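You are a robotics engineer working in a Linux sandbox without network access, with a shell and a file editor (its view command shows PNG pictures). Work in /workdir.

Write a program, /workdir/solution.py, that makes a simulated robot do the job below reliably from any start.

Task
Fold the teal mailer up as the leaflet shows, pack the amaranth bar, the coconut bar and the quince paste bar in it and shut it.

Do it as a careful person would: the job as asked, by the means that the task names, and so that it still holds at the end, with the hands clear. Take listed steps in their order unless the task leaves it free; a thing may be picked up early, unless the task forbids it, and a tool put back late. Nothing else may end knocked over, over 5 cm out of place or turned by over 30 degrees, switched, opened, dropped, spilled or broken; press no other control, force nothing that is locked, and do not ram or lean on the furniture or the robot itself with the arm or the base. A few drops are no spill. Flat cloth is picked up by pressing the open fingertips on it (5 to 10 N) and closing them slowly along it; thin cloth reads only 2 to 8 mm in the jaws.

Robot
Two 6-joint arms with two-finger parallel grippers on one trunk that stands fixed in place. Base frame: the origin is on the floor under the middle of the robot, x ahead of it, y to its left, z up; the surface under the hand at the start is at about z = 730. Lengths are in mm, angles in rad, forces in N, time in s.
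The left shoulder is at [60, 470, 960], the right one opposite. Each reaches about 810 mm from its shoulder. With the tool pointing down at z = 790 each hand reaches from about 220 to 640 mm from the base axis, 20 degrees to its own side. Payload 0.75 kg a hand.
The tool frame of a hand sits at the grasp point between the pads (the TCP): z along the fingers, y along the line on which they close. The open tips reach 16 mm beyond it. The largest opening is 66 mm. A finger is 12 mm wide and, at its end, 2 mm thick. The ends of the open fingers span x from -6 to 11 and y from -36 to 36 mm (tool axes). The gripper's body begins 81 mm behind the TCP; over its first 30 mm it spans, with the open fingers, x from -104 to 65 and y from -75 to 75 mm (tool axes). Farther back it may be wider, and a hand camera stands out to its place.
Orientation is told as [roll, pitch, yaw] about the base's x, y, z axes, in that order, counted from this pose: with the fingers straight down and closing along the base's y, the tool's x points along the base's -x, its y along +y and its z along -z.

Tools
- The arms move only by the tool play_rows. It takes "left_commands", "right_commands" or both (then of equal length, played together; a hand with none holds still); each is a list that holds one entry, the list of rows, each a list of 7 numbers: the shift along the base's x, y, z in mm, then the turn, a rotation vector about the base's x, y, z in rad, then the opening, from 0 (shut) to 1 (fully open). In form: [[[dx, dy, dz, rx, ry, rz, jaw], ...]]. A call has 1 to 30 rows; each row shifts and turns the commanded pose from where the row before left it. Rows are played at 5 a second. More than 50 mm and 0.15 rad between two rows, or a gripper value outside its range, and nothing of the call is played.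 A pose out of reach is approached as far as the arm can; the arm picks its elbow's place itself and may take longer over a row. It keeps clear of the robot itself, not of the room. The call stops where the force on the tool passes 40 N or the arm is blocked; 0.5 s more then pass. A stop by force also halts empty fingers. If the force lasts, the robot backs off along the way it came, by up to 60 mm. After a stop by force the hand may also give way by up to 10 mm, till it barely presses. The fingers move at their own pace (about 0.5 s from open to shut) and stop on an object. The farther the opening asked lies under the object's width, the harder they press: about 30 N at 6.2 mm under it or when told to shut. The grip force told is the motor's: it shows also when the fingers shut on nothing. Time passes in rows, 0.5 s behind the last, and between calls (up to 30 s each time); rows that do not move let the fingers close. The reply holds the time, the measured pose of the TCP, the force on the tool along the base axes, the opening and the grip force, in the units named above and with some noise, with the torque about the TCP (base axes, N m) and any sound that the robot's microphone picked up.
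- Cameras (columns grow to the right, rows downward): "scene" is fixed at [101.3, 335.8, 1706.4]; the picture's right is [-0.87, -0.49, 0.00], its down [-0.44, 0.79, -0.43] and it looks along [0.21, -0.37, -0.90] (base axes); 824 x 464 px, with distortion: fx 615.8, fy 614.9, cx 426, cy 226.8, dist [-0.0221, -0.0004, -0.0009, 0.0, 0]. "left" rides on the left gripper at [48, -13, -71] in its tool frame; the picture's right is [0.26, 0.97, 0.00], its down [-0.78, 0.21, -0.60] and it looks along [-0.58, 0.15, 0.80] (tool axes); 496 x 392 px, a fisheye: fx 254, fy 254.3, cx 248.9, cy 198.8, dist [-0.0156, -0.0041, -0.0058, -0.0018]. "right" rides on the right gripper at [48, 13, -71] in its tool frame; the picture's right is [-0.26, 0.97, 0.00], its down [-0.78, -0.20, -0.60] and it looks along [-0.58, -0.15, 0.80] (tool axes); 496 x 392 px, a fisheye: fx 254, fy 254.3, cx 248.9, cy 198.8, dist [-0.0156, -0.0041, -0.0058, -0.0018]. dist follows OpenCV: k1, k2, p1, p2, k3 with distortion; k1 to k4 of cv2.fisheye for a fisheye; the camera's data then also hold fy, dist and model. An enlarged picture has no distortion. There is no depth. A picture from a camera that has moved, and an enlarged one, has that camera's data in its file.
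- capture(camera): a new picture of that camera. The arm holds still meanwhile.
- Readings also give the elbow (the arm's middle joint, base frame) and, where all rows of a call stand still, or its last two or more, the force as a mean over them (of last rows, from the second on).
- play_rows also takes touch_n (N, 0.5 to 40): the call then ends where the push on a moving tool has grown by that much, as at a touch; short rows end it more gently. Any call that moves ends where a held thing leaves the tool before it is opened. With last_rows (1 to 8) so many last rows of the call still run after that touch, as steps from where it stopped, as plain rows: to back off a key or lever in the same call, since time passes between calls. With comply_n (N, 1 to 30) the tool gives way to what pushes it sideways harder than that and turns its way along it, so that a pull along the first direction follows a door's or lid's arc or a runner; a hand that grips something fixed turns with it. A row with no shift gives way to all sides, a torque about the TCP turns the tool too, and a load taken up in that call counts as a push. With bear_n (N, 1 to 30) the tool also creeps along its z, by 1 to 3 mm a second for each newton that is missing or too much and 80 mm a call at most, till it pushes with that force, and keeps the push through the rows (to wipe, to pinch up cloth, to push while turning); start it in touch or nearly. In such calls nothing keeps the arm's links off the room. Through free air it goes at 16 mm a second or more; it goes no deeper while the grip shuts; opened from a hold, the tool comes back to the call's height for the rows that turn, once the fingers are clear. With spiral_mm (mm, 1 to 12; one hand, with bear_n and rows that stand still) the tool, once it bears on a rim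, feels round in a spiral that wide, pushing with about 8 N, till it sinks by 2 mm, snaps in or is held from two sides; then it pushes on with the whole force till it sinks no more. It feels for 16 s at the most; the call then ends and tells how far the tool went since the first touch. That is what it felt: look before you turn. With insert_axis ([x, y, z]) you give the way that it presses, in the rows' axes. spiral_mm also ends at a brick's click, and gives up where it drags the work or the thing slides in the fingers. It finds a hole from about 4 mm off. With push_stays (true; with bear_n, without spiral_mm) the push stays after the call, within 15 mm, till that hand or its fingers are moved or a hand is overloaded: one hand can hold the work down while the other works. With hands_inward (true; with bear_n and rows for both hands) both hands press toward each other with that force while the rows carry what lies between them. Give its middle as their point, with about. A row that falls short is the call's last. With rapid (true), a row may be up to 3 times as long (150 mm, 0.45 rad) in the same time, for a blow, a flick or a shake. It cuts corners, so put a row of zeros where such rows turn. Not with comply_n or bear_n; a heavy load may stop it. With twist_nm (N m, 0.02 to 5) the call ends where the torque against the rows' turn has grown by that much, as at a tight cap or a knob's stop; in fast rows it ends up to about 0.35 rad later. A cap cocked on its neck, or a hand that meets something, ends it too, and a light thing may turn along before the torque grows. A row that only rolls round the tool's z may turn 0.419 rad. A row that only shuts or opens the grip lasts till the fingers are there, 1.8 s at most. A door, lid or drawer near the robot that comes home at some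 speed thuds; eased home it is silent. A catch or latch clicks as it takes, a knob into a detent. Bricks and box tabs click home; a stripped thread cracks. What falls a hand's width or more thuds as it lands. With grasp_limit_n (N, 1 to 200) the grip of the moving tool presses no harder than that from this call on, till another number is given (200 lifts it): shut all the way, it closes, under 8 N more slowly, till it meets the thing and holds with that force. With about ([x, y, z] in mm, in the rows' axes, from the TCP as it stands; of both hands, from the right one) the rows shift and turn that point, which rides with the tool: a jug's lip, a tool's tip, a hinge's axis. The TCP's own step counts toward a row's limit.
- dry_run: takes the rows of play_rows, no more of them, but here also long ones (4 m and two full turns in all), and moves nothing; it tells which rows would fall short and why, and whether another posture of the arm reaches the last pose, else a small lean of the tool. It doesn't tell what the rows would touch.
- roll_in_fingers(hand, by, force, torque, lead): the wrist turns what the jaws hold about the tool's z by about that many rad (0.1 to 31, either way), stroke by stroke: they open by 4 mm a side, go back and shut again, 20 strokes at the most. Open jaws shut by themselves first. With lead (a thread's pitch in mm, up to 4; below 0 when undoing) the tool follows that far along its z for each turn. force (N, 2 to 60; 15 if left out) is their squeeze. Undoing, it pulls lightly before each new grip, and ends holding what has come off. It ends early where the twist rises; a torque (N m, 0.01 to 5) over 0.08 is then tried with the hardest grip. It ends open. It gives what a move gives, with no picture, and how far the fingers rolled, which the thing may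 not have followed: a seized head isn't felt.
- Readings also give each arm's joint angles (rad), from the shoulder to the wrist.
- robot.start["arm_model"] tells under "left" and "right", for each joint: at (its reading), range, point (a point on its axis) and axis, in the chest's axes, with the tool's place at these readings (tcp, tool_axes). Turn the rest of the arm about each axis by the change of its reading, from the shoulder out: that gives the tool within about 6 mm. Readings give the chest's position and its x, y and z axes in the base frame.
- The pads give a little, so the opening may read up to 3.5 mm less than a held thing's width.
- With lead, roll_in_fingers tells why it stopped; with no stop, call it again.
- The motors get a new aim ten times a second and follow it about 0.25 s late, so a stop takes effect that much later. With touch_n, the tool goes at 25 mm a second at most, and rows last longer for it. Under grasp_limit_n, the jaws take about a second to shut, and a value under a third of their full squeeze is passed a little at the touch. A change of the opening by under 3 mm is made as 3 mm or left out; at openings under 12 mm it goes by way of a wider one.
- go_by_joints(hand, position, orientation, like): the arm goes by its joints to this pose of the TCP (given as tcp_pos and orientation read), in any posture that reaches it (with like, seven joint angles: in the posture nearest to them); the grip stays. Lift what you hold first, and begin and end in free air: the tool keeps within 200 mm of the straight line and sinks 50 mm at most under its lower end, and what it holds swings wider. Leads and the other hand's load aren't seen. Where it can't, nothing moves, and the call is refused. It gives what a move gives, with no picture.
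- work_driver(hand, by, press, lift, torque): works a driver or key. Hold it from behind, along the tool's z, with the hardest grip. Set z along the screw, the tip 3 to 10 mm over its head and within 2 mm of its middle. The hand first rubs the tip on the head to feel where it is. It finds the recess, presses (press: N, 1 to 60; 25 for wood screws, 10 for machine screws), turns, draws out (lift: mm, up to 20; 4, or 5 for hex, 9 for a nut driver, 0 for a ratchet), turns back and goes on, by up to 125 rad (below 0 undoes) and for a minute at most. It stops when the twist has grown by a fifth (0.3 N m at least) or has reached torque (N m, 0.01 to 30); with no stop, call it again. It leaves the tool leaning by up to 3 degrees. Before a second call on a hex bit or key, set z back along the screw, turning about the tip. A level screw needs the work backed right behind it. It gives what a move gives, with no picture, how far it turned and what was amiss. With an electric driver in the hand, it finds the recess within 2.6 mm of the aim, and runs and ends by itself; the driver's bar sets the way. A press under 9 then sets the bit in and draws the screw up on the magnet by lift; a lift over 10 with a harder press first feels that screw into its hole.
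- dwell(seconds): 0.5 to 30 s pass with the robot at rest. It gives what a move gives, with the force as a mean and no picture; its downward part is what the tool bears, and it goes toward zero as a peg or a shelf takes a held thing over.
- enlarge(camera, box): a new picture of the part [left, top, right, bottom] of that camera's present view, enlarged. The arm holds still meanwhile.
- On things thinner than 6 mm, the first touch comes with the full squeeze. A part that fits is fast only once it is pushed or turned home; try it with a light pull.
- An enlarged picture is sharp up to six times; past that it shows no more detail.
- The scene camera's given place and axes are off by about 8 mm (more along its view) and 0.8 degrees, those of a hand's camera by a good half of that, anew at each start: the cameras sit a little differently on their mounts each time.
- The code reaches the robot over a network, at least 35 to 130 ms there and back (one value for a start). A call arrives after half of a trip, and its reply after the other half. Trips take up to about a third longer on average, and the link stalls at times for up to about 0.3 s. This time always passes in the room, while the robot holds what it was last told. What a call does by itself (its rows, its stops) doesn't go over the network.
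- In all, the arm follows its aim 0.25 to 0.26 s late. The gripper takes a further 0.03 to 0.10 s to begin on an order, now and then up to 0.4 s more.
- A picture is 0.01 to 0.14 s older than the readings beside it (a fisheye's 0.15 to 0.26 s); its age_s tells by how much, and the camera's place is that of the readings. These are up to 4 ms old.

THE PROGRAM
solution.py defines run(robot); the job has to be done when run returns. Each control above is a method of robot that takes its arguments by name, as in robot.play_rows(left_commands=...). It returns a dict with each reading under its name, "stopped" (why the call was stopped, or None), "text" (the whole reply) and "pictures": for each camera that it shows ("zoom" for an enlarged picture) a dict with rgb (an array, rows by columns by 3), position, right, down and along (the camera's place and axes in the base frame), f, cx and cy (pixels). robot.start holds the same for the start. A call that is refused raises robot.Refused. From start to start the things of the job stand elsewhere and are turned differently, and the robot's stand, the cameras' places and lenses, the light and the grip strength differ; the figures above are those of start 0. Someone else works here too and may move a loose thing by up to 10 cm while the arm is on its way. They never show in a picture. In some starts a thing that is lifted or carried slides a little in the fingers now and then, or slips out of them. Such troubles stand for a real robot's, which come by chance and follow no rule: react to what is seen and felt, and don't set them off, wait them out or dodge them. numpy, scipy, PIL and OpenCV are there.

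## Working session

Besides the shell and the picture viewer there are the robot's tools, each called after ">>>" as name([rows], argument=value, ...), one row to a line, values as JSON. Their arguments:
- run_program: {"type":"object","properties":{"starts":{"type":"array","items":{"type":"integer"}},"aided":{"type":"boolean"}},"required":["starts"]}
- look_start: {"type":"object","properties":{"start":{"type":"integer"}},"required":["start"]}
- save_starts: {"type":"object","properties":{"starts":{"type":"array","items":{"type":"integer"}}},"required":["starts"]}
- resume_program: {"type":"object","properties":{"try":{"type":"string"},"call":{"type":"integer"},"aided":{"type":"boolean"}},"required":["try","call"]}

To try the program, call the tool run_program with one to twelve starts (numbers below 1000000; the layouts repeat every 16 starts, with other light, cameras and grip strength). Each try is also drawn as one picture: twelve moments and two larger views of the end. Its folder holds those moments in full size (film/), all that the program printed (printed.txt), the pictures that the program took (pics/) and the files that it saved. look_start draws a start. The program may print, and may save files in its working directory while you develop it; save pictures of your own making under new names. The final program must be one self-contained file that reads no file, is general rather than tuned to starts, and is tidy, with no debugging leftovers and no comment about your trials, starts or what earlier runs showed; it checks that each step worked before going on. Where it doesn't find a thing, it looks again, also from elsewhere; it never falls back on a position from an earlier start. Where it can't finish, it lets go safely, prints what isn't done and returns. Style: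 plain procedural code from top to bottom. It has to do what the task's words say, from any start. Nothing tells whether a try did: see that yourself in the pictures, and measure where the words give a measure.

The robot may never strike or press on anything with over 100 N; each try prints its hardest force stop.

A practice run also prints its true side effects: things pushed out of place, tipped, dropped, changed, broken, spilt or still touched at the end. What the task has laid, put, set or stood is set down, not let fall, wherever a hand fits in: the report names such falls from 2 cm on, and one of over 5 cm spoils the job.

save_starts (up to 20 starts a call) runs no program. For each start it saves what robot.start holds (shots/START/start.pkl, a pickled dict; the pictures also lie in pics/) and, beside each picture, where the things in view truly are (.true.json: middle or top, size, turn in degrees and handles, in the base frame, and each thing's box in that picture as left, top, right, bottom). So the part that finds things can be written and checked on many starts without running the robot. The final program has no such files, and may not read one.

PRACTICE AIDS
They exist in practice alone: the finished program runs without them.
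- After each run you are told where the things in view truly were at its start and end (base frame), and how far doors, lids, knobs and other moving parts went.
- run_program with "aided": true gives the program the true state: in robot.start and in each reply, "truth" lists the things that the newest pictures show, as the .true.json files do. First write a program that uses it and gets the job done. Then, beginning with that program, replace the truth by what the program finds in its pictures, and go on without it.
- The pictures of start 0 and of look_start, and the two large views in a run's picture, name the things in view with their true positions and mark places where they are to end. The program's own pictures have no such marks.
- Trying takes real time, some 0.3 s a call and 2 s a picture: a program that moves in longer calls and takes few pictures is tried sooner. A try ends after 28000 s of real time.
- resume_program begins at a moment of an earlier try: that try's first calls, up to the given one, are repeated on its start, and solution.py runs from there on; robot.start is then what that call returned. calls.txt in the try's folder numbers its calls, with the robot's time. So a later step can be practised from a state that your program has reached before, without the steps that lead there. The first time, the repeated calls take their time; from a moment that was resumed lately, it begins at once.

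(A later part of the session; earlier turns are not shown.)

View /tmp/a.png

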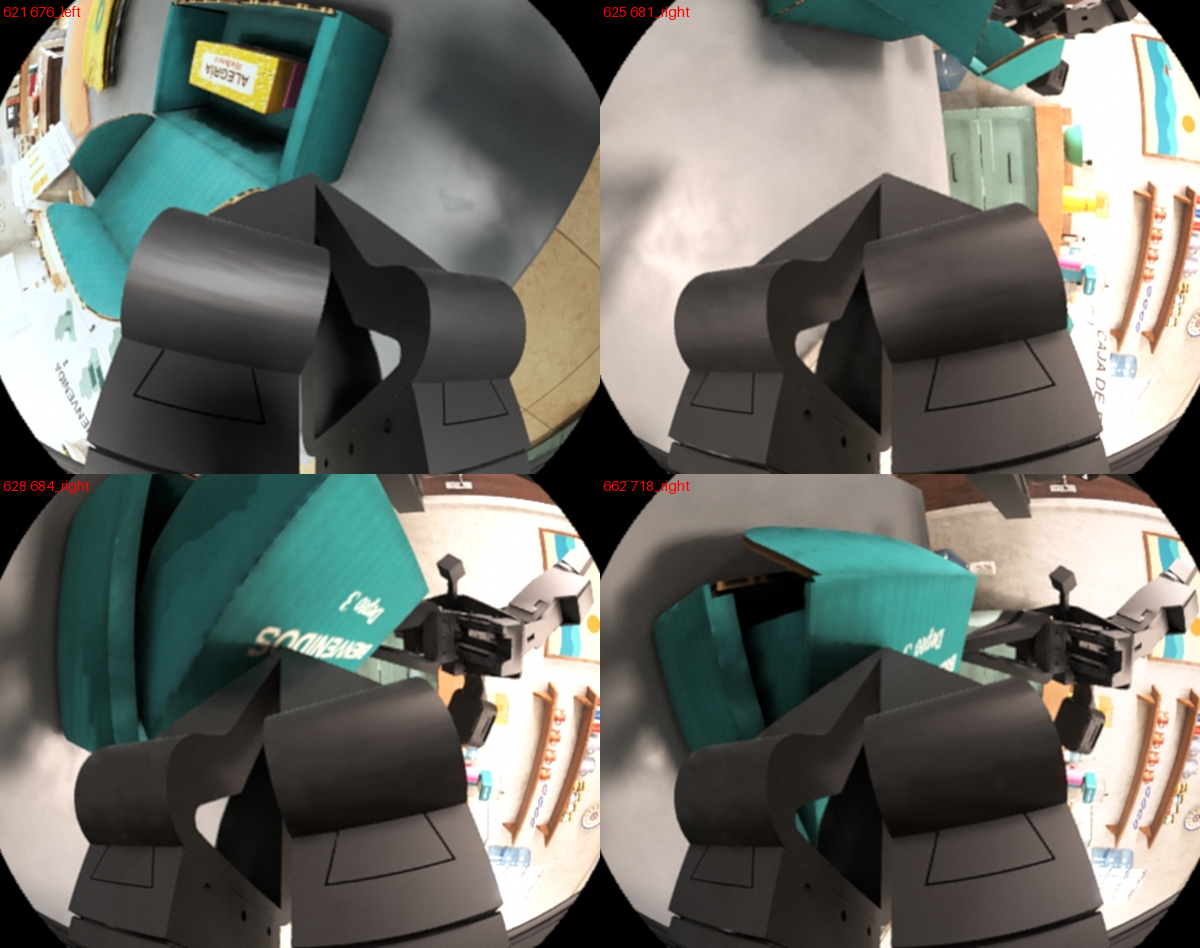

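```bash
cd /workdir; ls; wc -l src/*.py; cat dev/mk.sh; cat src/d_track.py
```

```text
__pycache__
dev
geo.py
pics
runs
shots
show.py
solution.py
src
start0
  168 src/a_geom.py
  262 src/b_arm.py
  237 src/c_see.py
  240 src/d_track.py
  101 src/e_drag.py
  204 src/f_fold.py
  267 src/g_sides.py
  135 src/h_lid.py
  123 src/i_bars.py
  301 src/j_pack.py
   73 src/k_main.py
 2111 total
cd /workdir; cat src/[a-y]_*.py dev/harness.py dev/$1.py > solution.py; python3 -m py_compile solution.py

# ---------------------------------------------------------------- keeping track of the mailer

TABLE = 730.
GRID_STEP = 4.
GRID = np.stack(np.meshgrid(np.arange(-100, 1000, GRID_STEP), np.arange(-800, 600, GRID_STEP), indexing='ij'), -1)


def from_above(image, picture, camera, height):
    """An image laid out on the level plane at this height, one value per grid cell."""
    points = np.column_stack([GRID.reshape(-1, 2), np.full(GRID[..., 0].size, height)])
    pixels = project(picture, points, camera)
    pixels[(points - camera[0]) @ camera[1][:, 2] < 20] = -9
    return sample(image, pixels.reshape(GRID.shape))


def search_mailer(picture, camera, turns, radius):
    """The place whose outline covers the teal best, within `radius` of the present one, and how well."""
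    teal = from_above(np.where(picture['free'] < 9999, np.nan, picture['teal'][1]), picture, camera, box.centre[2])
    evidence = np.where(np.isnan(teal), 0, np.where(teal > .22, 1, -.5)).astype(np.float32)
    far = np.linalg.norm(GRID - box.centre[:2], axis=2) > radius
    frames, eye, best = panel_frames(box.angles), camera[0] - box.centre, (-np.inf,)
    for change in turns:
        turn, shape = about_z(change) @ box.turn, np.zeros((161, 161), np.uint8)
        for name, panel in PANELS.items():
            corners = (np.pad(panel.outline, ((0, 0), (0, 1))) @ frames[name][0].T + frames[name][1]) @ turn.T
            shadow = corners + (corners - eye) * corners[:, 2:] / (eye[2] - corners[:, 2:])
            cv2.fillPoly(shape, [np.round((shadow[:, 1::-1] / GRID_STEP + 80) * 16).astype(np.int32)], 1, shift=4)
        pattern = 2. * shape - cv2.dilate(shape, np.ones((11, 11), np.uint8))
        match = np.where(far, -np.inf, cv2.filter2D(evidence, -1, pattern.astype(np.float32), borderType=0))
        cell = np.unravel_index(match.argmax(), match.shape)
        if match[cell] > best[0]:
            best = (match[cell], np.array([*GRID[cell], box.centre[2]]), turn, match[cell] / shape.sum())
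    return best[1:]


def in_box_frame(camera):
    return in_box(camera[0]), box.turn.T @ camera[1]


def hiding_parts(viewer=None):
    """The parts of the arms that can be in a camera's way; for a hand's own camera, only its fingers."""
    return [part for hand in SIDE for part in arm_parts(
        hand, *tip_pose(hand), read_joints(hand), world.reply[hand + '_width'])[:4 if hand == viewer else None]]


def scene_view():
    return prepare(world.robot.capture(camera='scene')['pictures']['scene'], world.scene_camera, hiding_parts())


def scene_zoom(points, margin):
    """An enlarged scene picture of these points and `margin` mm around them."""
    picture = world.scene_picture
    height, width = picture['rgb'].shape[:2]
    pixels = project(picture, points, world.scene_camera)
    room = margin * picture['f'] / np.linalg.norm(np.mean(points, 0) - world.scene_camera[0])
    low, high = pixels.min(0) - room, pixels.max(0) + room
    half = np.array([width, height]) / 2 * np.clip(((high - low) / [width, height]).max(), 1 / 6, .99)
    middle = np.clip((low + high) / 2, half, [width, height] - half)
    area = [float(v) for v in (*(middle - half), *(middle + half))]
    return prepare(world.robot.enlarge(camera='scene', box=area)['pictures']['zoom'], world.scene_camera, hiding_parts())


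def mailer_zoom(margin=25):
    return scene_zoom(edge_points(box.angles)[0] @ box.turn.T + box.centre, margin)


def set_box_by(seen, camera):
    """Put the mailer where a camera, seen at this pose in its frame, says."""
    box.turn = about_z(heading(camera[1] @ seen[1].T))
    box.centre = np.array([*(camera[0] - box.turn @ seen[0])[:2], box.centre[2]])


def doubts(spread=4):
    """How far each crease that has been bent and is not locked may be from the angle that it is thought to have."""
    return {name: spread for name in PANELS if name in box.angles and name not in box.locked}


def best_choice(picture, camera, angles, choices):
    """The crease angles, as they are or changed by the choice that the picture supports best."""
    return max([{**angles, **choice} for choice in ({}, *choices)], key=lambda angles: support(picture, camera, angles, -.5))


def find_again(radius, turn, creases=()):
    """Find the mailer with the scene camera, if it may be so many mm and degrees off, and these creases at any angle."""
    box.centre, box.turn, _ = search_mailer(scene_view(), world.scene_camera, np.radians(np.arange(-turn, turn + 1, 3)), radius)
    picture = mailer_zoom()
    seen, angles = fit_outline(picture, in_box_frame(world.scene_camera), box.angles, (6, 6, .01, 1e-5, 1e-5, .05), doubts())[:2]
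    for name in creases:
        marks = {angle: support(picture, seen, {**angles, name: angle}, 0) - .3 * abs(angle - angles[name])
                 for angle in (angles[name], *range(-50, 111, 5))}
        marks[angles[name]] += 10
        angles[name] = box.angles[name] = max(marks, key=marks.get)
    set_box_by(seen, world.scene_camera)


def hand_view(hand):
    """A picture from the hand's camera at rest, and where that camera is thought to be."""
    time.sleep(.25)
    picture = world.robot.capture(camera=hand)['pictures'][hand]
    if not hasattr(arms[hand], 'mount'):
        arms[hand].mount = measure_mount(hand, picture)
    hiding = hiding_parts(hand)
    if hand == LEFT and world.carried:
        tip, turn = tip_pose(hand)
        level = about_z(heading(turn))
        hiding.append(tip + np.array([(x, y, z) for x in (-54, 54) for y in (-21, 21) for z in (-8, 15)]) @ level.T)
    return prepare(picture, hand_camera(hand), hiding), hand_camera(hand)


def hand_camera(hand):
    (tip, turn), mount = tip_pose(hand), arms[hand].mount
    return tip + turn @ (mount[0] - TIP), turn @ mount[1]


def tip_by_camera(hand, camera):
    mount = arms[hand].mount
    turn = camera[1] @ mount[1].T
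    return camera[0] - turn @ (mount[0] - TIP), turn


def sighting_misses(hand, sightings, errors):
    misses = [errors / ERROR_SPREAD]
    for joints, seen_tip, seen_turn in sightings:
        tip, turn = tip_at(hand, joints, errors)
        misses += [(tip - seen_tip) / 1.5, turn_of(turn @ seen_turn.T) / .008]
    return np.concatenate(misses)


def look(hand, choices=()):
    """Measure with the hand's camera where the mailer lies beside its fingertips, and its crease angles.

    `choices` lists what some of these angles may be. If the outline fits badly, the mailer and
    then its creases are sought in a wider range. Gives the picture."""
    arms[hand].offset = np.zeros(3)
    picture, camera = hand_view(hand)
    tip, fits = in_box(tip_pose(hand)[0]), []

    def fit(seen, angles):
        return fit_outline(picture, seen, angles, (4, 4, 2, .012, .012, .025), doubts(), pivot=tip)

    for far, loose in ((0, 0), (15, .1), (6, 12)):
        seen, angles = in_box_frame(camera), box.angles
        if far:
            seen, angles = fit_outline(picture, seen, angles, (far, far, 2, .005, .005, far / 200), doubts(loose),
                                       reaches=(26, 20, 14), pivot=tip)[:2]
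        if choices:
            angles = best_choice(picture, *fit(seen, angles)[:2], choices)
        fits.append(fit(seen, angles))
        looked(hand, *fits[-1][2:], tip_by_camera(hand, fits[-1][0])[0] - tip, fits[-1][1])  #D
        if fits[-1][3] > .75:
            break
    seen, angles, fitting, share = max(fits, key=lambda fit: fit[2] * fit[3])
    if fitting < 20 or share < .55:
        raise Amiss(f'the {hand} camera does not see the mailer as it should lie')
    box.angles, box.turn = angles, about_z(heading(camera[1] @ seen[1].T))
    shift = tip_pose(hand)[0] - at(*tip_by_camera(hand, seen)[0])
    box.centre, arms[hand].offset = box.centre + shift * [1, 1, 0], -shift * UP
    return picture


def measure(hand, crease, low, high, step=4):
    box.angles.setdefault(crease, 0)
    look(hand, [{crease: angle} for angle in range(low, high + 1, step)])
    return box.angles[crease]


# ---------------------------------------------------------------- getting ready

def aside(hand):
    return np.array([350., 290 * SIDE[hand] - 30, 960]), DOWN


def stand_aside(*hands, jaw=None):
    travel_both({hand: (*aside(hand), jaw) for hand in hands or SIDE})


def begin(robot):
    world.robot, world.reply = robot, robot.start
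    world.clicks = world.misses = 0
    world.holder = world.carried = world.last_taken = None
    world.set_on, world.packed = {}, []
    world.bar_points = np.zeros((0, 3))
    world.scene_picture = robot.start['pictures']['scene']
    world.scene_camera = told_camera(world.scene_picture)
    box.centre, box.turn, box.angles = np.array([400, -100, TABLE + HALF_CARD]), np.eye(3), {}
    box.locked = set()
    for hand, arm in arms.items():
        arm.errors, arm.offset = np.zeros(12), np.zeros(3)
        arm.extra_leads = np.zeros((2, 6)) + [0, -.0066, .001, .001, -.001, 0]
        arm.jaw, arm.turn = .95, DOWN
        command_outright(hand, joints_for(hand, *aside(hand)))


def find_blank():
    """Find the flat blank in the scene picture; gives that camera's pose in the blank's frame."""
    box.centre, box.turn, quality = search_mailer(scene_view(), world.scene_camera, np.radians(np.arange(0, 360, 4)), 500)
    if quality < .35:
        raise Amiss('the flat mailer is not to be seen')
    picture, seen = mailer_zoom(40), in_box_frame(world.scene_camera)
    seen = fit_outline(picture, seen, {}, (20, 20, 12, .005, .005, .05), reaches=(20, 14, 9, 6))[0]
    return fit_outline(picture, seen, {}, (20, 20, 12, .012, .012, .05))[0]


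def survey():
    """Look at the flat blank from several poses; that gives its place, the arms' errors and the scene camera's."""
    scene_seen, sightings = find_blank(), {hand: [] for hand in SIDE}
    middle = np.array([np.clip(box.centre[0], 330, 380), np.clip(box.centre[1], -110, -40), box.centre[2]])
    for hand, side in SIDE.items():
        for place, lean, spin in (((40, 70, 150), 18, 0), ((10, 20, 100), 35, -55), ((60, 50, 110), 25, 35)):
            travel(hand, middle + np.multiply(place, (1, side, 1)), leaning(lean, 100 * side, 180 + spin * side))
            picture, camera = hand_view(hand)
            centre, turn, _ = search_mailer(picture, camera, np.radians(np.arange(-10, 11, 2.5)), 70)
            seen = (camera[0] - centre) @ turn, turn.T @ camera[1]
            seen = fit_outline(picture, seen, {}, (15, 15, 12, .06, .06, .06), reaches=(25, 18, 12, 8))[0]
            seen, _, fitting, share = fit_outline(picture, seen, {}, (15, 15, 12, .06, .06, .06))
            if fitting >= 50 and share >= .6:
                sightings[hand].append((read_joints(hand), *tip_by_camera(hand, seen)))
        stand_aside(hand)
        if not sightings[hand]:
            raise Amiss(f'the {hand} camera does not see the mailer')
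    before, after = (project(world.scene_picture, EDGE_POINT, seen) for seen in (scene_seen, find_blank()))
    note('survey moved px', np.abs(after - before).max().round(2))  #D
    if np.abs(after - before).max() > 3:
        raise Amiss('the mailer has moved meanwhile')

    def placed(x, hand):
        return [(joints, x[:3] + about_z(x[3]) @ tip, about_z(x[3]) @ turn) for joints, tip, turn in sightings[hand]]

    def misses(x):
        return np.concatenate([[(x[2] - TABLE - HALF_CARD) / 3]] + [
            sighting_misses(hand, placed(x, hand), errors) for hand, errors in zip(SIDE, x[4:].reshape(2, -1))])

    x = least_squares(misses, np.r_[box.centre, heading(box.turn), np.zeros(24)], loss='soft_l1',
                      x_scale=np.r_[5, 5, 5, .02, ERROR_SPREAD, ERROR_SPREAD]).x
    box.centre, box.turn = x[:3], about_z(x[3])
    world.scene_camera = at(*scene_seen[0]), box.turn @ scene_seen[1]
    for hand, errors in zip(SIDE, x[4:].reshape(2, -1)):
        arms[hand].errors = errors
```

```bash
cd /workdir; cat src/a_geom.py src/b_arm.py
```

```text
import re
import time
from itertools import chain, product
from types import SimpleNamespace

import cv2
import numpy as np
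from scipy.optimize import least_squares
from scipy.spatial.transform import Rotation

LEFT, RIGHT = 'left', 'right'
SIDE = {LEFT: 1, RIGHT: -1}
OTHER = {LEFT: RIGHT, RIGHT: LEFT}
UP = np.array([0., 0., 1.])

world = SimpleNamespace()                       # robot, newest reply, scene camera, who holds what
box = SimpleNamespace()                         # the mailer's place and crease angles
arms = {hand: SimpleNamespace() for hand in SIDE}


class Amiss(Exception):
    """A step has not gone as planned."""


# ---------------------------------------------------------------- geometry

def unit(v):
    return np.asarray(v, float) / np.linalg.norm(v)


def turn_by(vector):
    return cv2.Rodrigues(np.asarray(vector, float))[0]


def turn_of(matrix):
    return Rotation.from_matrix(matrix).as_rotvec()


def about_y(angle):
    c, s = np.cos(angle), np.sin(angle)
    return np.array([[c, 0, s], [0, 1, 0], [-s, 0, c]])


def about_z(angle):
    c, s = np.cos(angle), np.sin(angle)
    return np.array([[c, -s, 0], [s, c, 0], [0, 0, 1]])


def heading(matrix):
    return np.arctan2(matrix[1, 0], matrix[0, 0])


def inside(polygon, points):
    a, b = polygon[None], np.roll(polygon, -1, 0)[None]
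    x, y = points[:, :1], points[:, 1:2]
    cut = a[..., 0] + (b[..., 0] - a[..., 0]) * (y - a[..., 1]) / (b[..., 1] - a[..., 1] + 1e-9)
    return (((a[..., 1] > y) != (b[..., 1] > y)) & (x < cut)).sum(1) % 2 == 1


# ---------------------------------------------------------------- the mailer
# The mailer's frame lies in the middle of its floor: x to the right wall, y to the lid, z up.

HALF_CARD = 1.5


def mailer_panels():
    """Each panel's parent, a point on its crease, the crease's direction and its flat outline."""
    def mirrored(half):
        return half + [(-x, y) for x, y in half[::-1]]

    table = {
        'floor': (None, (0, 0), (0, 0), mirrored([(83.3, -51.5), (83.3, 51.5)])),
        'front': ('floor', (0, -51.5), (-1, 0), mirrored(
            [(1, -99.2), (6, -100.8), (9.4, -104.4), (11.2, -110.1), (80.3, -110.1), (80.3, -51.5)])),
        'back': ('floor', (0, 51.5), (1, 0), mirrored([(80.3, 51.5), (80.3, 110.6)])),
        'lid': ('back', (0, 110.6), (1, 0), mirrored([(72.6, 110.6), (72.6, 210)])),
        'tuck': ('lid', (0, 210), (1, 0), mirrored(
            [(67.5, 210), (67.5, 241.4), (65.9, 249.3), (61, 256.6), (54.2, 261.2), (45.7, 262.9)]))}
    for hand, side in SIDE.items():
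        for name, parent, crease, outline in (
                ('outer', 'floor', 83.3,
                 [(83.3, -51.6), (89, -53), (142.4, -53), (142.4, 53), (89, 53), (83.3, 51.6)]),
                ('top', hand + ' outer', 142.4, [(142.4, -48.7), (149.2, -48.4), (149.2, 48.4), (142.4, 48.7)]),
                ('inner', hand + ' top', 149.2, [(149.2, -48.4), (205.6, -45.5), (205.6, 45.5), (149.2, 48.4)]),
                ('front ear', 'front', 79.9,
                 [(79.9, -108), (101.8, -106.8), (127, -92.4), (127, -59), (122.8, -54.7), (79.9, -54.7)]),
                ('back ear', 'back', 79.9,
                 [(79.9, 54.7), (122.8, 54.7), (127, 59), (127, 92.4), (101.8, 106.8), (79.9, 108)]),
                ('wing', 'lid', 72.1,
                 [(72.1, 113.4), (80, 114.4), (85.8, 116.7), (96.6, 123.6), (105.8, 132.6), (114, 143),
                  (121.9, 155.6), (121.9, 186), (72.1, 204.2)])):
            table[f'{hand} {name}'] = (parent, (-side * crease, 0), (0, side),
                                       [(-side * x, y) for x, y in outline][::-side])
    return {name: SimpleNamespace(parent=parent, pivot=np.array([*pivot, 0.]), axis=np.array([*axis, 0.]),
                                  outline=np.array(outline, float))
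            for name, (parent, pivot, axis, outline) in table.items()}


PANELS = mailer_panels()


def panel_frames(angles):
    """Turn and shift that bring each panel from the flat blank to its folded place."""
    frames = {None: (np.eye(3), np.zeros(3))}
    for name, panel in PANELS.items():
        fold = turn_by(panel.axis * np.radians(angles.get(name, 0)))
        turn, shift = frames[panel.parent]
        frames[name] = (turn @ fold, turn @ (panel.pivot - fold @ panel.pivot) + shift)
    del frames[None]
    return frames


def edge_samples():
    """Points along the rims of both faces of all panels: their panel's number, place and direction."""
    found = []
    for number, panel in enumerate(PANELS.values()):
        steps = np.roll(panel.outline, -1, 0) - panel.outline
        beyond = panel.outline + steps / 2 + [.8 * unit([y, -x]) for x, y in steps]
        panel.creased = np.any([inside(other.outline, beyond) for other in PANELS.values()], 0)
        for start, step in zip(panel.outline, steps):
            count = int(np.linalg.norm(step) / 4.5)
            found += [(number, *(start + step * (i + .5) / count), face, *unit(step), 0)
                      for i in range(count) for face in (-HALF_CARD, HALF_CARD)]
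    found = np.array(found)
    return found[:, 0].astype(int), found[:, 1:4], found[:, 4:7]


EDGE_PANEL, EDGE_POINT, EDGE_ALONG = edge_samples()


def at(x, y, z):
    """A point of the mailer's frame in the base frame."""
    return box.centre + box.turn @ [x, y, z]


def table_height():
    return box.centre[2] - HALF_CARD


def in_box(point):
    return (point - box.centre) @ box.turn


def on_panel(name, point, angles=None):
    """Where a point of the flat blank is now, or would be with some crease angles changed."""
    turn, shift = panel_frames({**box.angles, **(angles or {})})[name]
    return at(*(turn @ np.asarray(point, float) + shift))


def tilt(lean, toward):
    side = np.radians(toward)
    return turn_by(np.radians(lean) * np.array([-np.sin(side), np.cos(side), 0]))


def leaning(lean, toward, spin):
    """Fingers down, the camera on the side `spin`, the wrist leant to the side `toward` (degrees)."""
    return tilt(lean, toward) @ about_z(np.radians(spin)) @ np.diag([1., -1, -1])


def tool(hand, lean, toward, spin, second_lean=(0, 0)):
    """The same in the mailer's frame, and then leant to another side: told for the right hand, mirrored for the left."""
    turn = tilt(*second_lean) @ leaning(lean, toward, spin)
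    return box.turn @ (turn if hand == RIGHT else np.diag([-1, 1, 1]) @ turn @ np.diag([1, -1, 1]))


def own(hand, x, y, z=0.):
    """A point told for the right hand's half of the mailer, in this hand's half."""
    return np.array([-SIDE[hand] * x, y, z], float)

# ---------------------------------------------------------------- the arms

DOWN = np.diag([-1., 1., -1.])                  # the tool's axes at orientation zero
TIP = np.array([3.5, 0, 17.3])                  # between the fingers' ends, in the tool frame
OPENING = 66.
LINKS = np.array([(0, 0, 0), (60, 0, 300), (0, 0, 0), (0, 0, 300), (0, 0, 0), (0, 0, 200.)])
STIFFNESS = np.array([240, 265, 227, 60, 80, 20.])              # N m per rad
FRICTION = np.array([3.5, 17.3, 7.8, 4.6, 4.9, 5.8]) * 1e-3     # how far a moving joint trails for it
SHOULDER_STOP, ELBOW_STRAIGHT = 1.215, .3
HAND_BODY = [((-36, -92, -200), (36, 92, -62)), ((-128, -45, -200), (78, 45, -60))]    # with a margin, in the tool frame
OPEN_FINGERS = [((-32, -62, -90), (32, 62, 0))]
ERROR_SPREAD = np.array([.02, .02, .02, .04, .04, .04, 4, 4, 3, 1.5, 1.5, 1.5])


def shoulder(hand):
    return np.array([60., 470 * SIDE[hand], 960])


def forward(hand, joints):
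    place, turn = shoulder(hand), np.eye(3)
    for number, (angle, link) in enumerate(zip(joints, LINKS)):
        turn = turn @ (about_y(angle) if number in (1, 2, 4) else about_z(-SIDE[hand] * angle))
        place = place + turn @ link
    return place, turn


def inverse(hand, place, turn, near=None):
    """The joint angles for a pose of the TCP, or None out of reach."""
    side, upper, bend = SIDE[hand], np.hypot(60, 300), np.arctan2(60, 300)
    wrist = place - 200 * turn[:, 2] - shoulder(hand)
    span = np.linalg.norm(wrist)
    if span > upper + 299.5:
        return None
    swing = np.arctan2(wrist[1], wrist[0])
    lift = (np.arctan2(np.hypot(*wrist[:2]), wrist[2]) - bend
            - np.arccos(np.clip((upper ** 2 + span ** 2 - 300 ** 2) / (2 * upper * span), -1, 1)))
    elbow = np.pi + bend - np.arccos(np.clip((upper ** 2 + 300 ** 2 - span ** 2) / (600 * upper), -1, 1))
    rest = (about_z(swing) @ about_y(lift + elbow)).T @ turn
    postures = [np.array([-side * swing, lift, elbow, -side * np.arctan2(g * rest[1, 2], g * rest[0, 2]),
                          g * np.arccos(np.clip(rest[2, 2], -1, 1)),
                          -side * np.arctan2(g * rest[2, 1], -g * rest[2, 0])]) for g in (1, -1)]
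    return postures[0] if near is None else min(postures, key=lambda q: np.abs(q - near)[3:5].sum())


def take_in(reply):
    world.reply = reply
    world.clicks += 'heard: click' in reply['text']


def read_pose(hand):
    reply = world.reply
    return (np.array(reply[hand + '_tcp_pos'], float),
            Rotation.from_euler('xyz', reply[hand + '_orientation']).as_matrix() @ DOWN)


def read_joints(hand):
    told = np.delete(np.array(world.reply[hand + '_joint angles'], float), 2)
    exact = inverse(hand, *read_pose(hand), told)
    return told if exact is None else exact


def tip_at(hand, joints, errors=None):
    """The fingertips' true pose at these readings, given the arm's measured errors."""
    errors = arms[hand].errors if errors is None else errors
    place, turn = forward(hand, joints + errors[:6])
    return place + errors[6:9] + turn @ (errors[9:] + TIP), turn


def tip_pose(hand, joints=None):
    place, turn = tip_at(hand, read_joints(hand) if joints is None else joints)
    return place + arms[hand].offset, turn


def joints_for(hand, tip, turn, near=None):
    arm = arms[hand]
    joints = inverse(hand, tip - arm.offset - arm.errors[6:9] - turn @ (arm.errors[9:] + TIP), turn, near)
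    if joints is None or joints[1] - arm.errors[1] > SHOULDER_STOP or joints[2] - arm.errors[2] < ELBOW_STRAIGHT:
        raise Amiss(f'a place is out of the {hand} arm\'s reach')
    return joints - arm.errors[:6]


def giving(joints, work):
    """How far the soft joints give under the load whose work (N m) at a posture is `work`."""
    return np.array([work(joints + nudge) - work(joints) for nudge in 1e-5 * np.eye(6)]) / 1e-5 / STIFFNESS


def leads(hand, joints):
    """How far the command has to be ahead of each joint, when it rises and when it falls."""
    def weight(q):
        place, turn = forward(hand, q)
        return 3.01 * np.cos(q[1]) - .6 * np.sin(q[1]) + .00525 * place[2] - .606 * turn[2, 2] - .019 * turn[2, 0]

    sag = giving(joints, weight)
    return sag + np.outer([1, -1], FRICTION + .22 * np.abs(sag)) + arms[hand].extra_leads


def trail(hand):
    """How far the commanded joints are ahead of the read ones."""
    joints = read_joints(hand)
    commanded = inverse(hand, *arms[hand].command, joints)
    return leads(hand, joints).mean(0) if commanded is None else commanded - joints


def anchor(hand):
    """Plan on from where the arm has really got to, without load."""
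    arm = arms[hand]
    arm.joints = arm.aim = read_joints(hand)
    arm.travelled, arm.push = np.zeros(6), np.zeros(3)
    rising, falling = leads(hand, arm.joints)
    arm.slack = np.clip((trail(hand) - falling) / (rising - falling), 0, 1)


def rows_between(start, end, jaw):
    """Rows from one commanded pose to another."""
    shift, twist = end[0] - start[0], turn_of(end[1] @ start[1].T)
    count = int(max(np.linalg.norm(shift) / 48, np.linalg.norm(twist) / .145)) + 1
    return [[*map(float, shift / count), *map(float, twist / count), float(jaw)]] * count


def row_to(hand, joints, jaw, push):
    """The rows to one posture: each joint's command is led by its friction, its sag and the push."""
    arm = arms[hand]
    aim = joints + (giving(joints, lambda q: tip_at(hand, q)[0] @ push / 1000) if push.any() else 0)
    change = aim - arm.aim
    moves = np.abs(change) > .0012
    arm.slack = np.where(moves, change > 0, arm.slack)
    arm.travelled = np.where(moves, change + arm.travelled * (change * arm.travelled > 0), arm.travelled)
    rising, falling = leads(hand, joints)
    start, arm.command = arm.command, forward(hand, aim + falling + arm.slack * (rising - falling))
    arm.aim, arm.joints, arm.jaw, arm.push = np.where(moves, aim, arm.aim), joints, jaw, push
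    return rows_between(start, arm.command, jaw)


def rows_to(hand, tip=None, turn=None, jaw=None, push=None, step=10):
    """Rows straight from the planned pose to a new one; what isn't given is kept."""
    arm, rows = arms[hand], []
    (old_tip, old_turn), old_jaw, old_push = tip_pose(hand, arm.joints), arm.jaw, arm.push
    arm.turn = arm.turn if turn is None else turn
    shift = np.zeros(3) if tip is None else tip - old_tip
    twist = turn_of(arm.turn @ old_turn.T)
    opening = 0 if jaw is None else jaw - old_jaw
    load = np.zeros(3) if push is None else push - old_push
    count = int(max(np.linalg.norm(shift) / step, 130 * np.linalg.norm(twist) / step, np.linalg.norm(load) / 4.1)) + 1
    for part in np.arange(1, count + 1) / count:
        joints = joints_for(hand, old_tip + shift * part, turn_by(twist * part) @ old_turn, arm.joints)
        rows += row_to(hand, joints, np.clip(old_jaw + opening * part, 0, 1), old_push + load * part)
    return rows


def command_outright(hand, joints):
    """Go to these joint angles; after it the commanded pose is known, whatever it was before."""
    arm = arms[hand]
    arm.command = forward(hand, joints)
    take_in(world.robot.go_by_joints(
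        hand=hand, position=arm.command[0].tolist(), like=np.insert(joints, 2, 0).tolist(),
        orientation=Rotation.from_matrix(arm.command[1] @ DOWN).as_euler('xyz').tolist()))
    anchor(hand)


def resync(hand):
    """After a stop or another call that has changed the commanded pose by itself."""
    command_outright(hand, read_joints(hand) + leads(hand, read_joints(hand)).mean(0))


def rows_on(hand, left_over):
    """After a stop: rows that lead back to the plan, and on through the rows that are left of it."""
    arm = arms[hand]
    plan, (place, turn) = dict(vars(arm)), arm.command
    for row in left_over[::-1]:
        place, turn = place - row[:3], turn_by(row[3:6]).T @ turn
    resync(hand)
    rows = rows_between(arm.command, (place, turn), left_over[0][6] if left_over else arm.jaw) + left_over
    vars(arm).update(plan)
    return rows


def play(rows, **options):
    """Play the rows of one hand or both. Card that springs out from between loose fingers ends a call, but not the move."""
    length = max(map(len, rows.values()))
    rows = {hand: part + [[0.] * 6 + part[-1][6:]] * (length - len(part)) for hand, part in rows.items()}
    for first in range(0, length, 30):
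        take_in(world.robot.play_rows(
            **{hand + '_commands': [part[first:first + 30]] for hand, part in rows.items()}, **options))
        sprung = re.search(r'row (\d+) \((\w+) hand\): the held thing left', world.reply['stopped'] or '')
        if sprung and sprung[2] != world.holder and not world.carried:
            return play({hand: rows_on(hand, rows.get(hand, [])[first + int(sprung[1]):]) for hand in SIDE})
        if world.reply['stopped'] or 'out of reach' in world.reply['text']:
            raise Amiss(f'a move was cut short ({world.reply["stopped"] or "out of reach"})')


def move(hand, *tips, **how):
    play({hand: [row for tip in tips or [None] for row in rows_to(hand, tip, **how)]})


def set_jaw(hand, jaw, **options):
    """Open or shut the fingers where they are."""
    arms[hand].jaw = jaw
    play({hand: [[0.] * 6 + [float(jaw)]] * 3}, **options)


def learn_leads(hand):
    """After a move through free air: how far each joint has trailed in the direction that it went."""
    arm, behind = arms[hand], trail(hand)
    rising = arm.travelled > 0
    miss = np.clip(behind - np.where(rising, *leads(hand, arm.joints)), -.012, .012) * (np.abs(arm.travelled) > .015)
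    arm.extra_leads = arm.extra_leads + miss * np.where([rising, ~rising], .5, .1)
    anchor(hand)


def place_tip(hand, tip, turn=None, jaw=None, tries=2, step=15):
    """Straight through free air, and once more if the tip isn't there."""
    for _ in range(tries):
        anchor(hand)
        move(hand, tip, turn=turn, jaw=jaw, step=step)
        learn_leads(hand)
        if np.linalg.norm(tip_pose(hand)[0] - tip) < 1:
            break


def rows_by_joints(hand, tip, turn, jaw):
    arm = arms[hand]
    anchor(hand)
    start, goal = arm.joints, joints_for(hand, tip, turn)
    count = int(max(np.linalg.norm(tip - tip_pose(hand)[0]) / 40, np.abs(goal - start).max() / .13)) + 1
    arm.turn = turn
    return [row for i in range(count)
            for row in row_to(hand, start + (goal - start) * (i + 1) / count, arm.jaw if jaw is None else jaw, arm.push)]


def travel(hand, tip, turn, jaw=None):
    """A long way through free air, straight in the joints."""
    travel_both({hand: (tip, turn, jaw)})


def travel_both(goals):
    play({hand: rows_by_joints(hand, *goal) for hand, goal in goals.items()})
    for hand in goals:
        learn_leads(hand)


def touch_down(hand, point, force):
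    """Lower the tip onto a level face at this point and press; the height at which it stands."""
    play({hand: rows_to(hand, point, step=6) + rows_to(hand, push=-force * UP)})
    return tip_pose(hand)[0][2]


def lift(hand, height, step=20):
    anchor(hand)
    move(hand, tip_pose(hand)[0] + height * UP, step=step)


def draw_back(hand, length, step=20):
    """Leave along the fingers' own line."""
    anchor(hand)
    tip, turn = tip_pose(hand)
    move(hand, tip - length * turn[:, 2], step=step)


def wait(seconds):
    take_in(world.robot.dwell(seconds=seconds))
```

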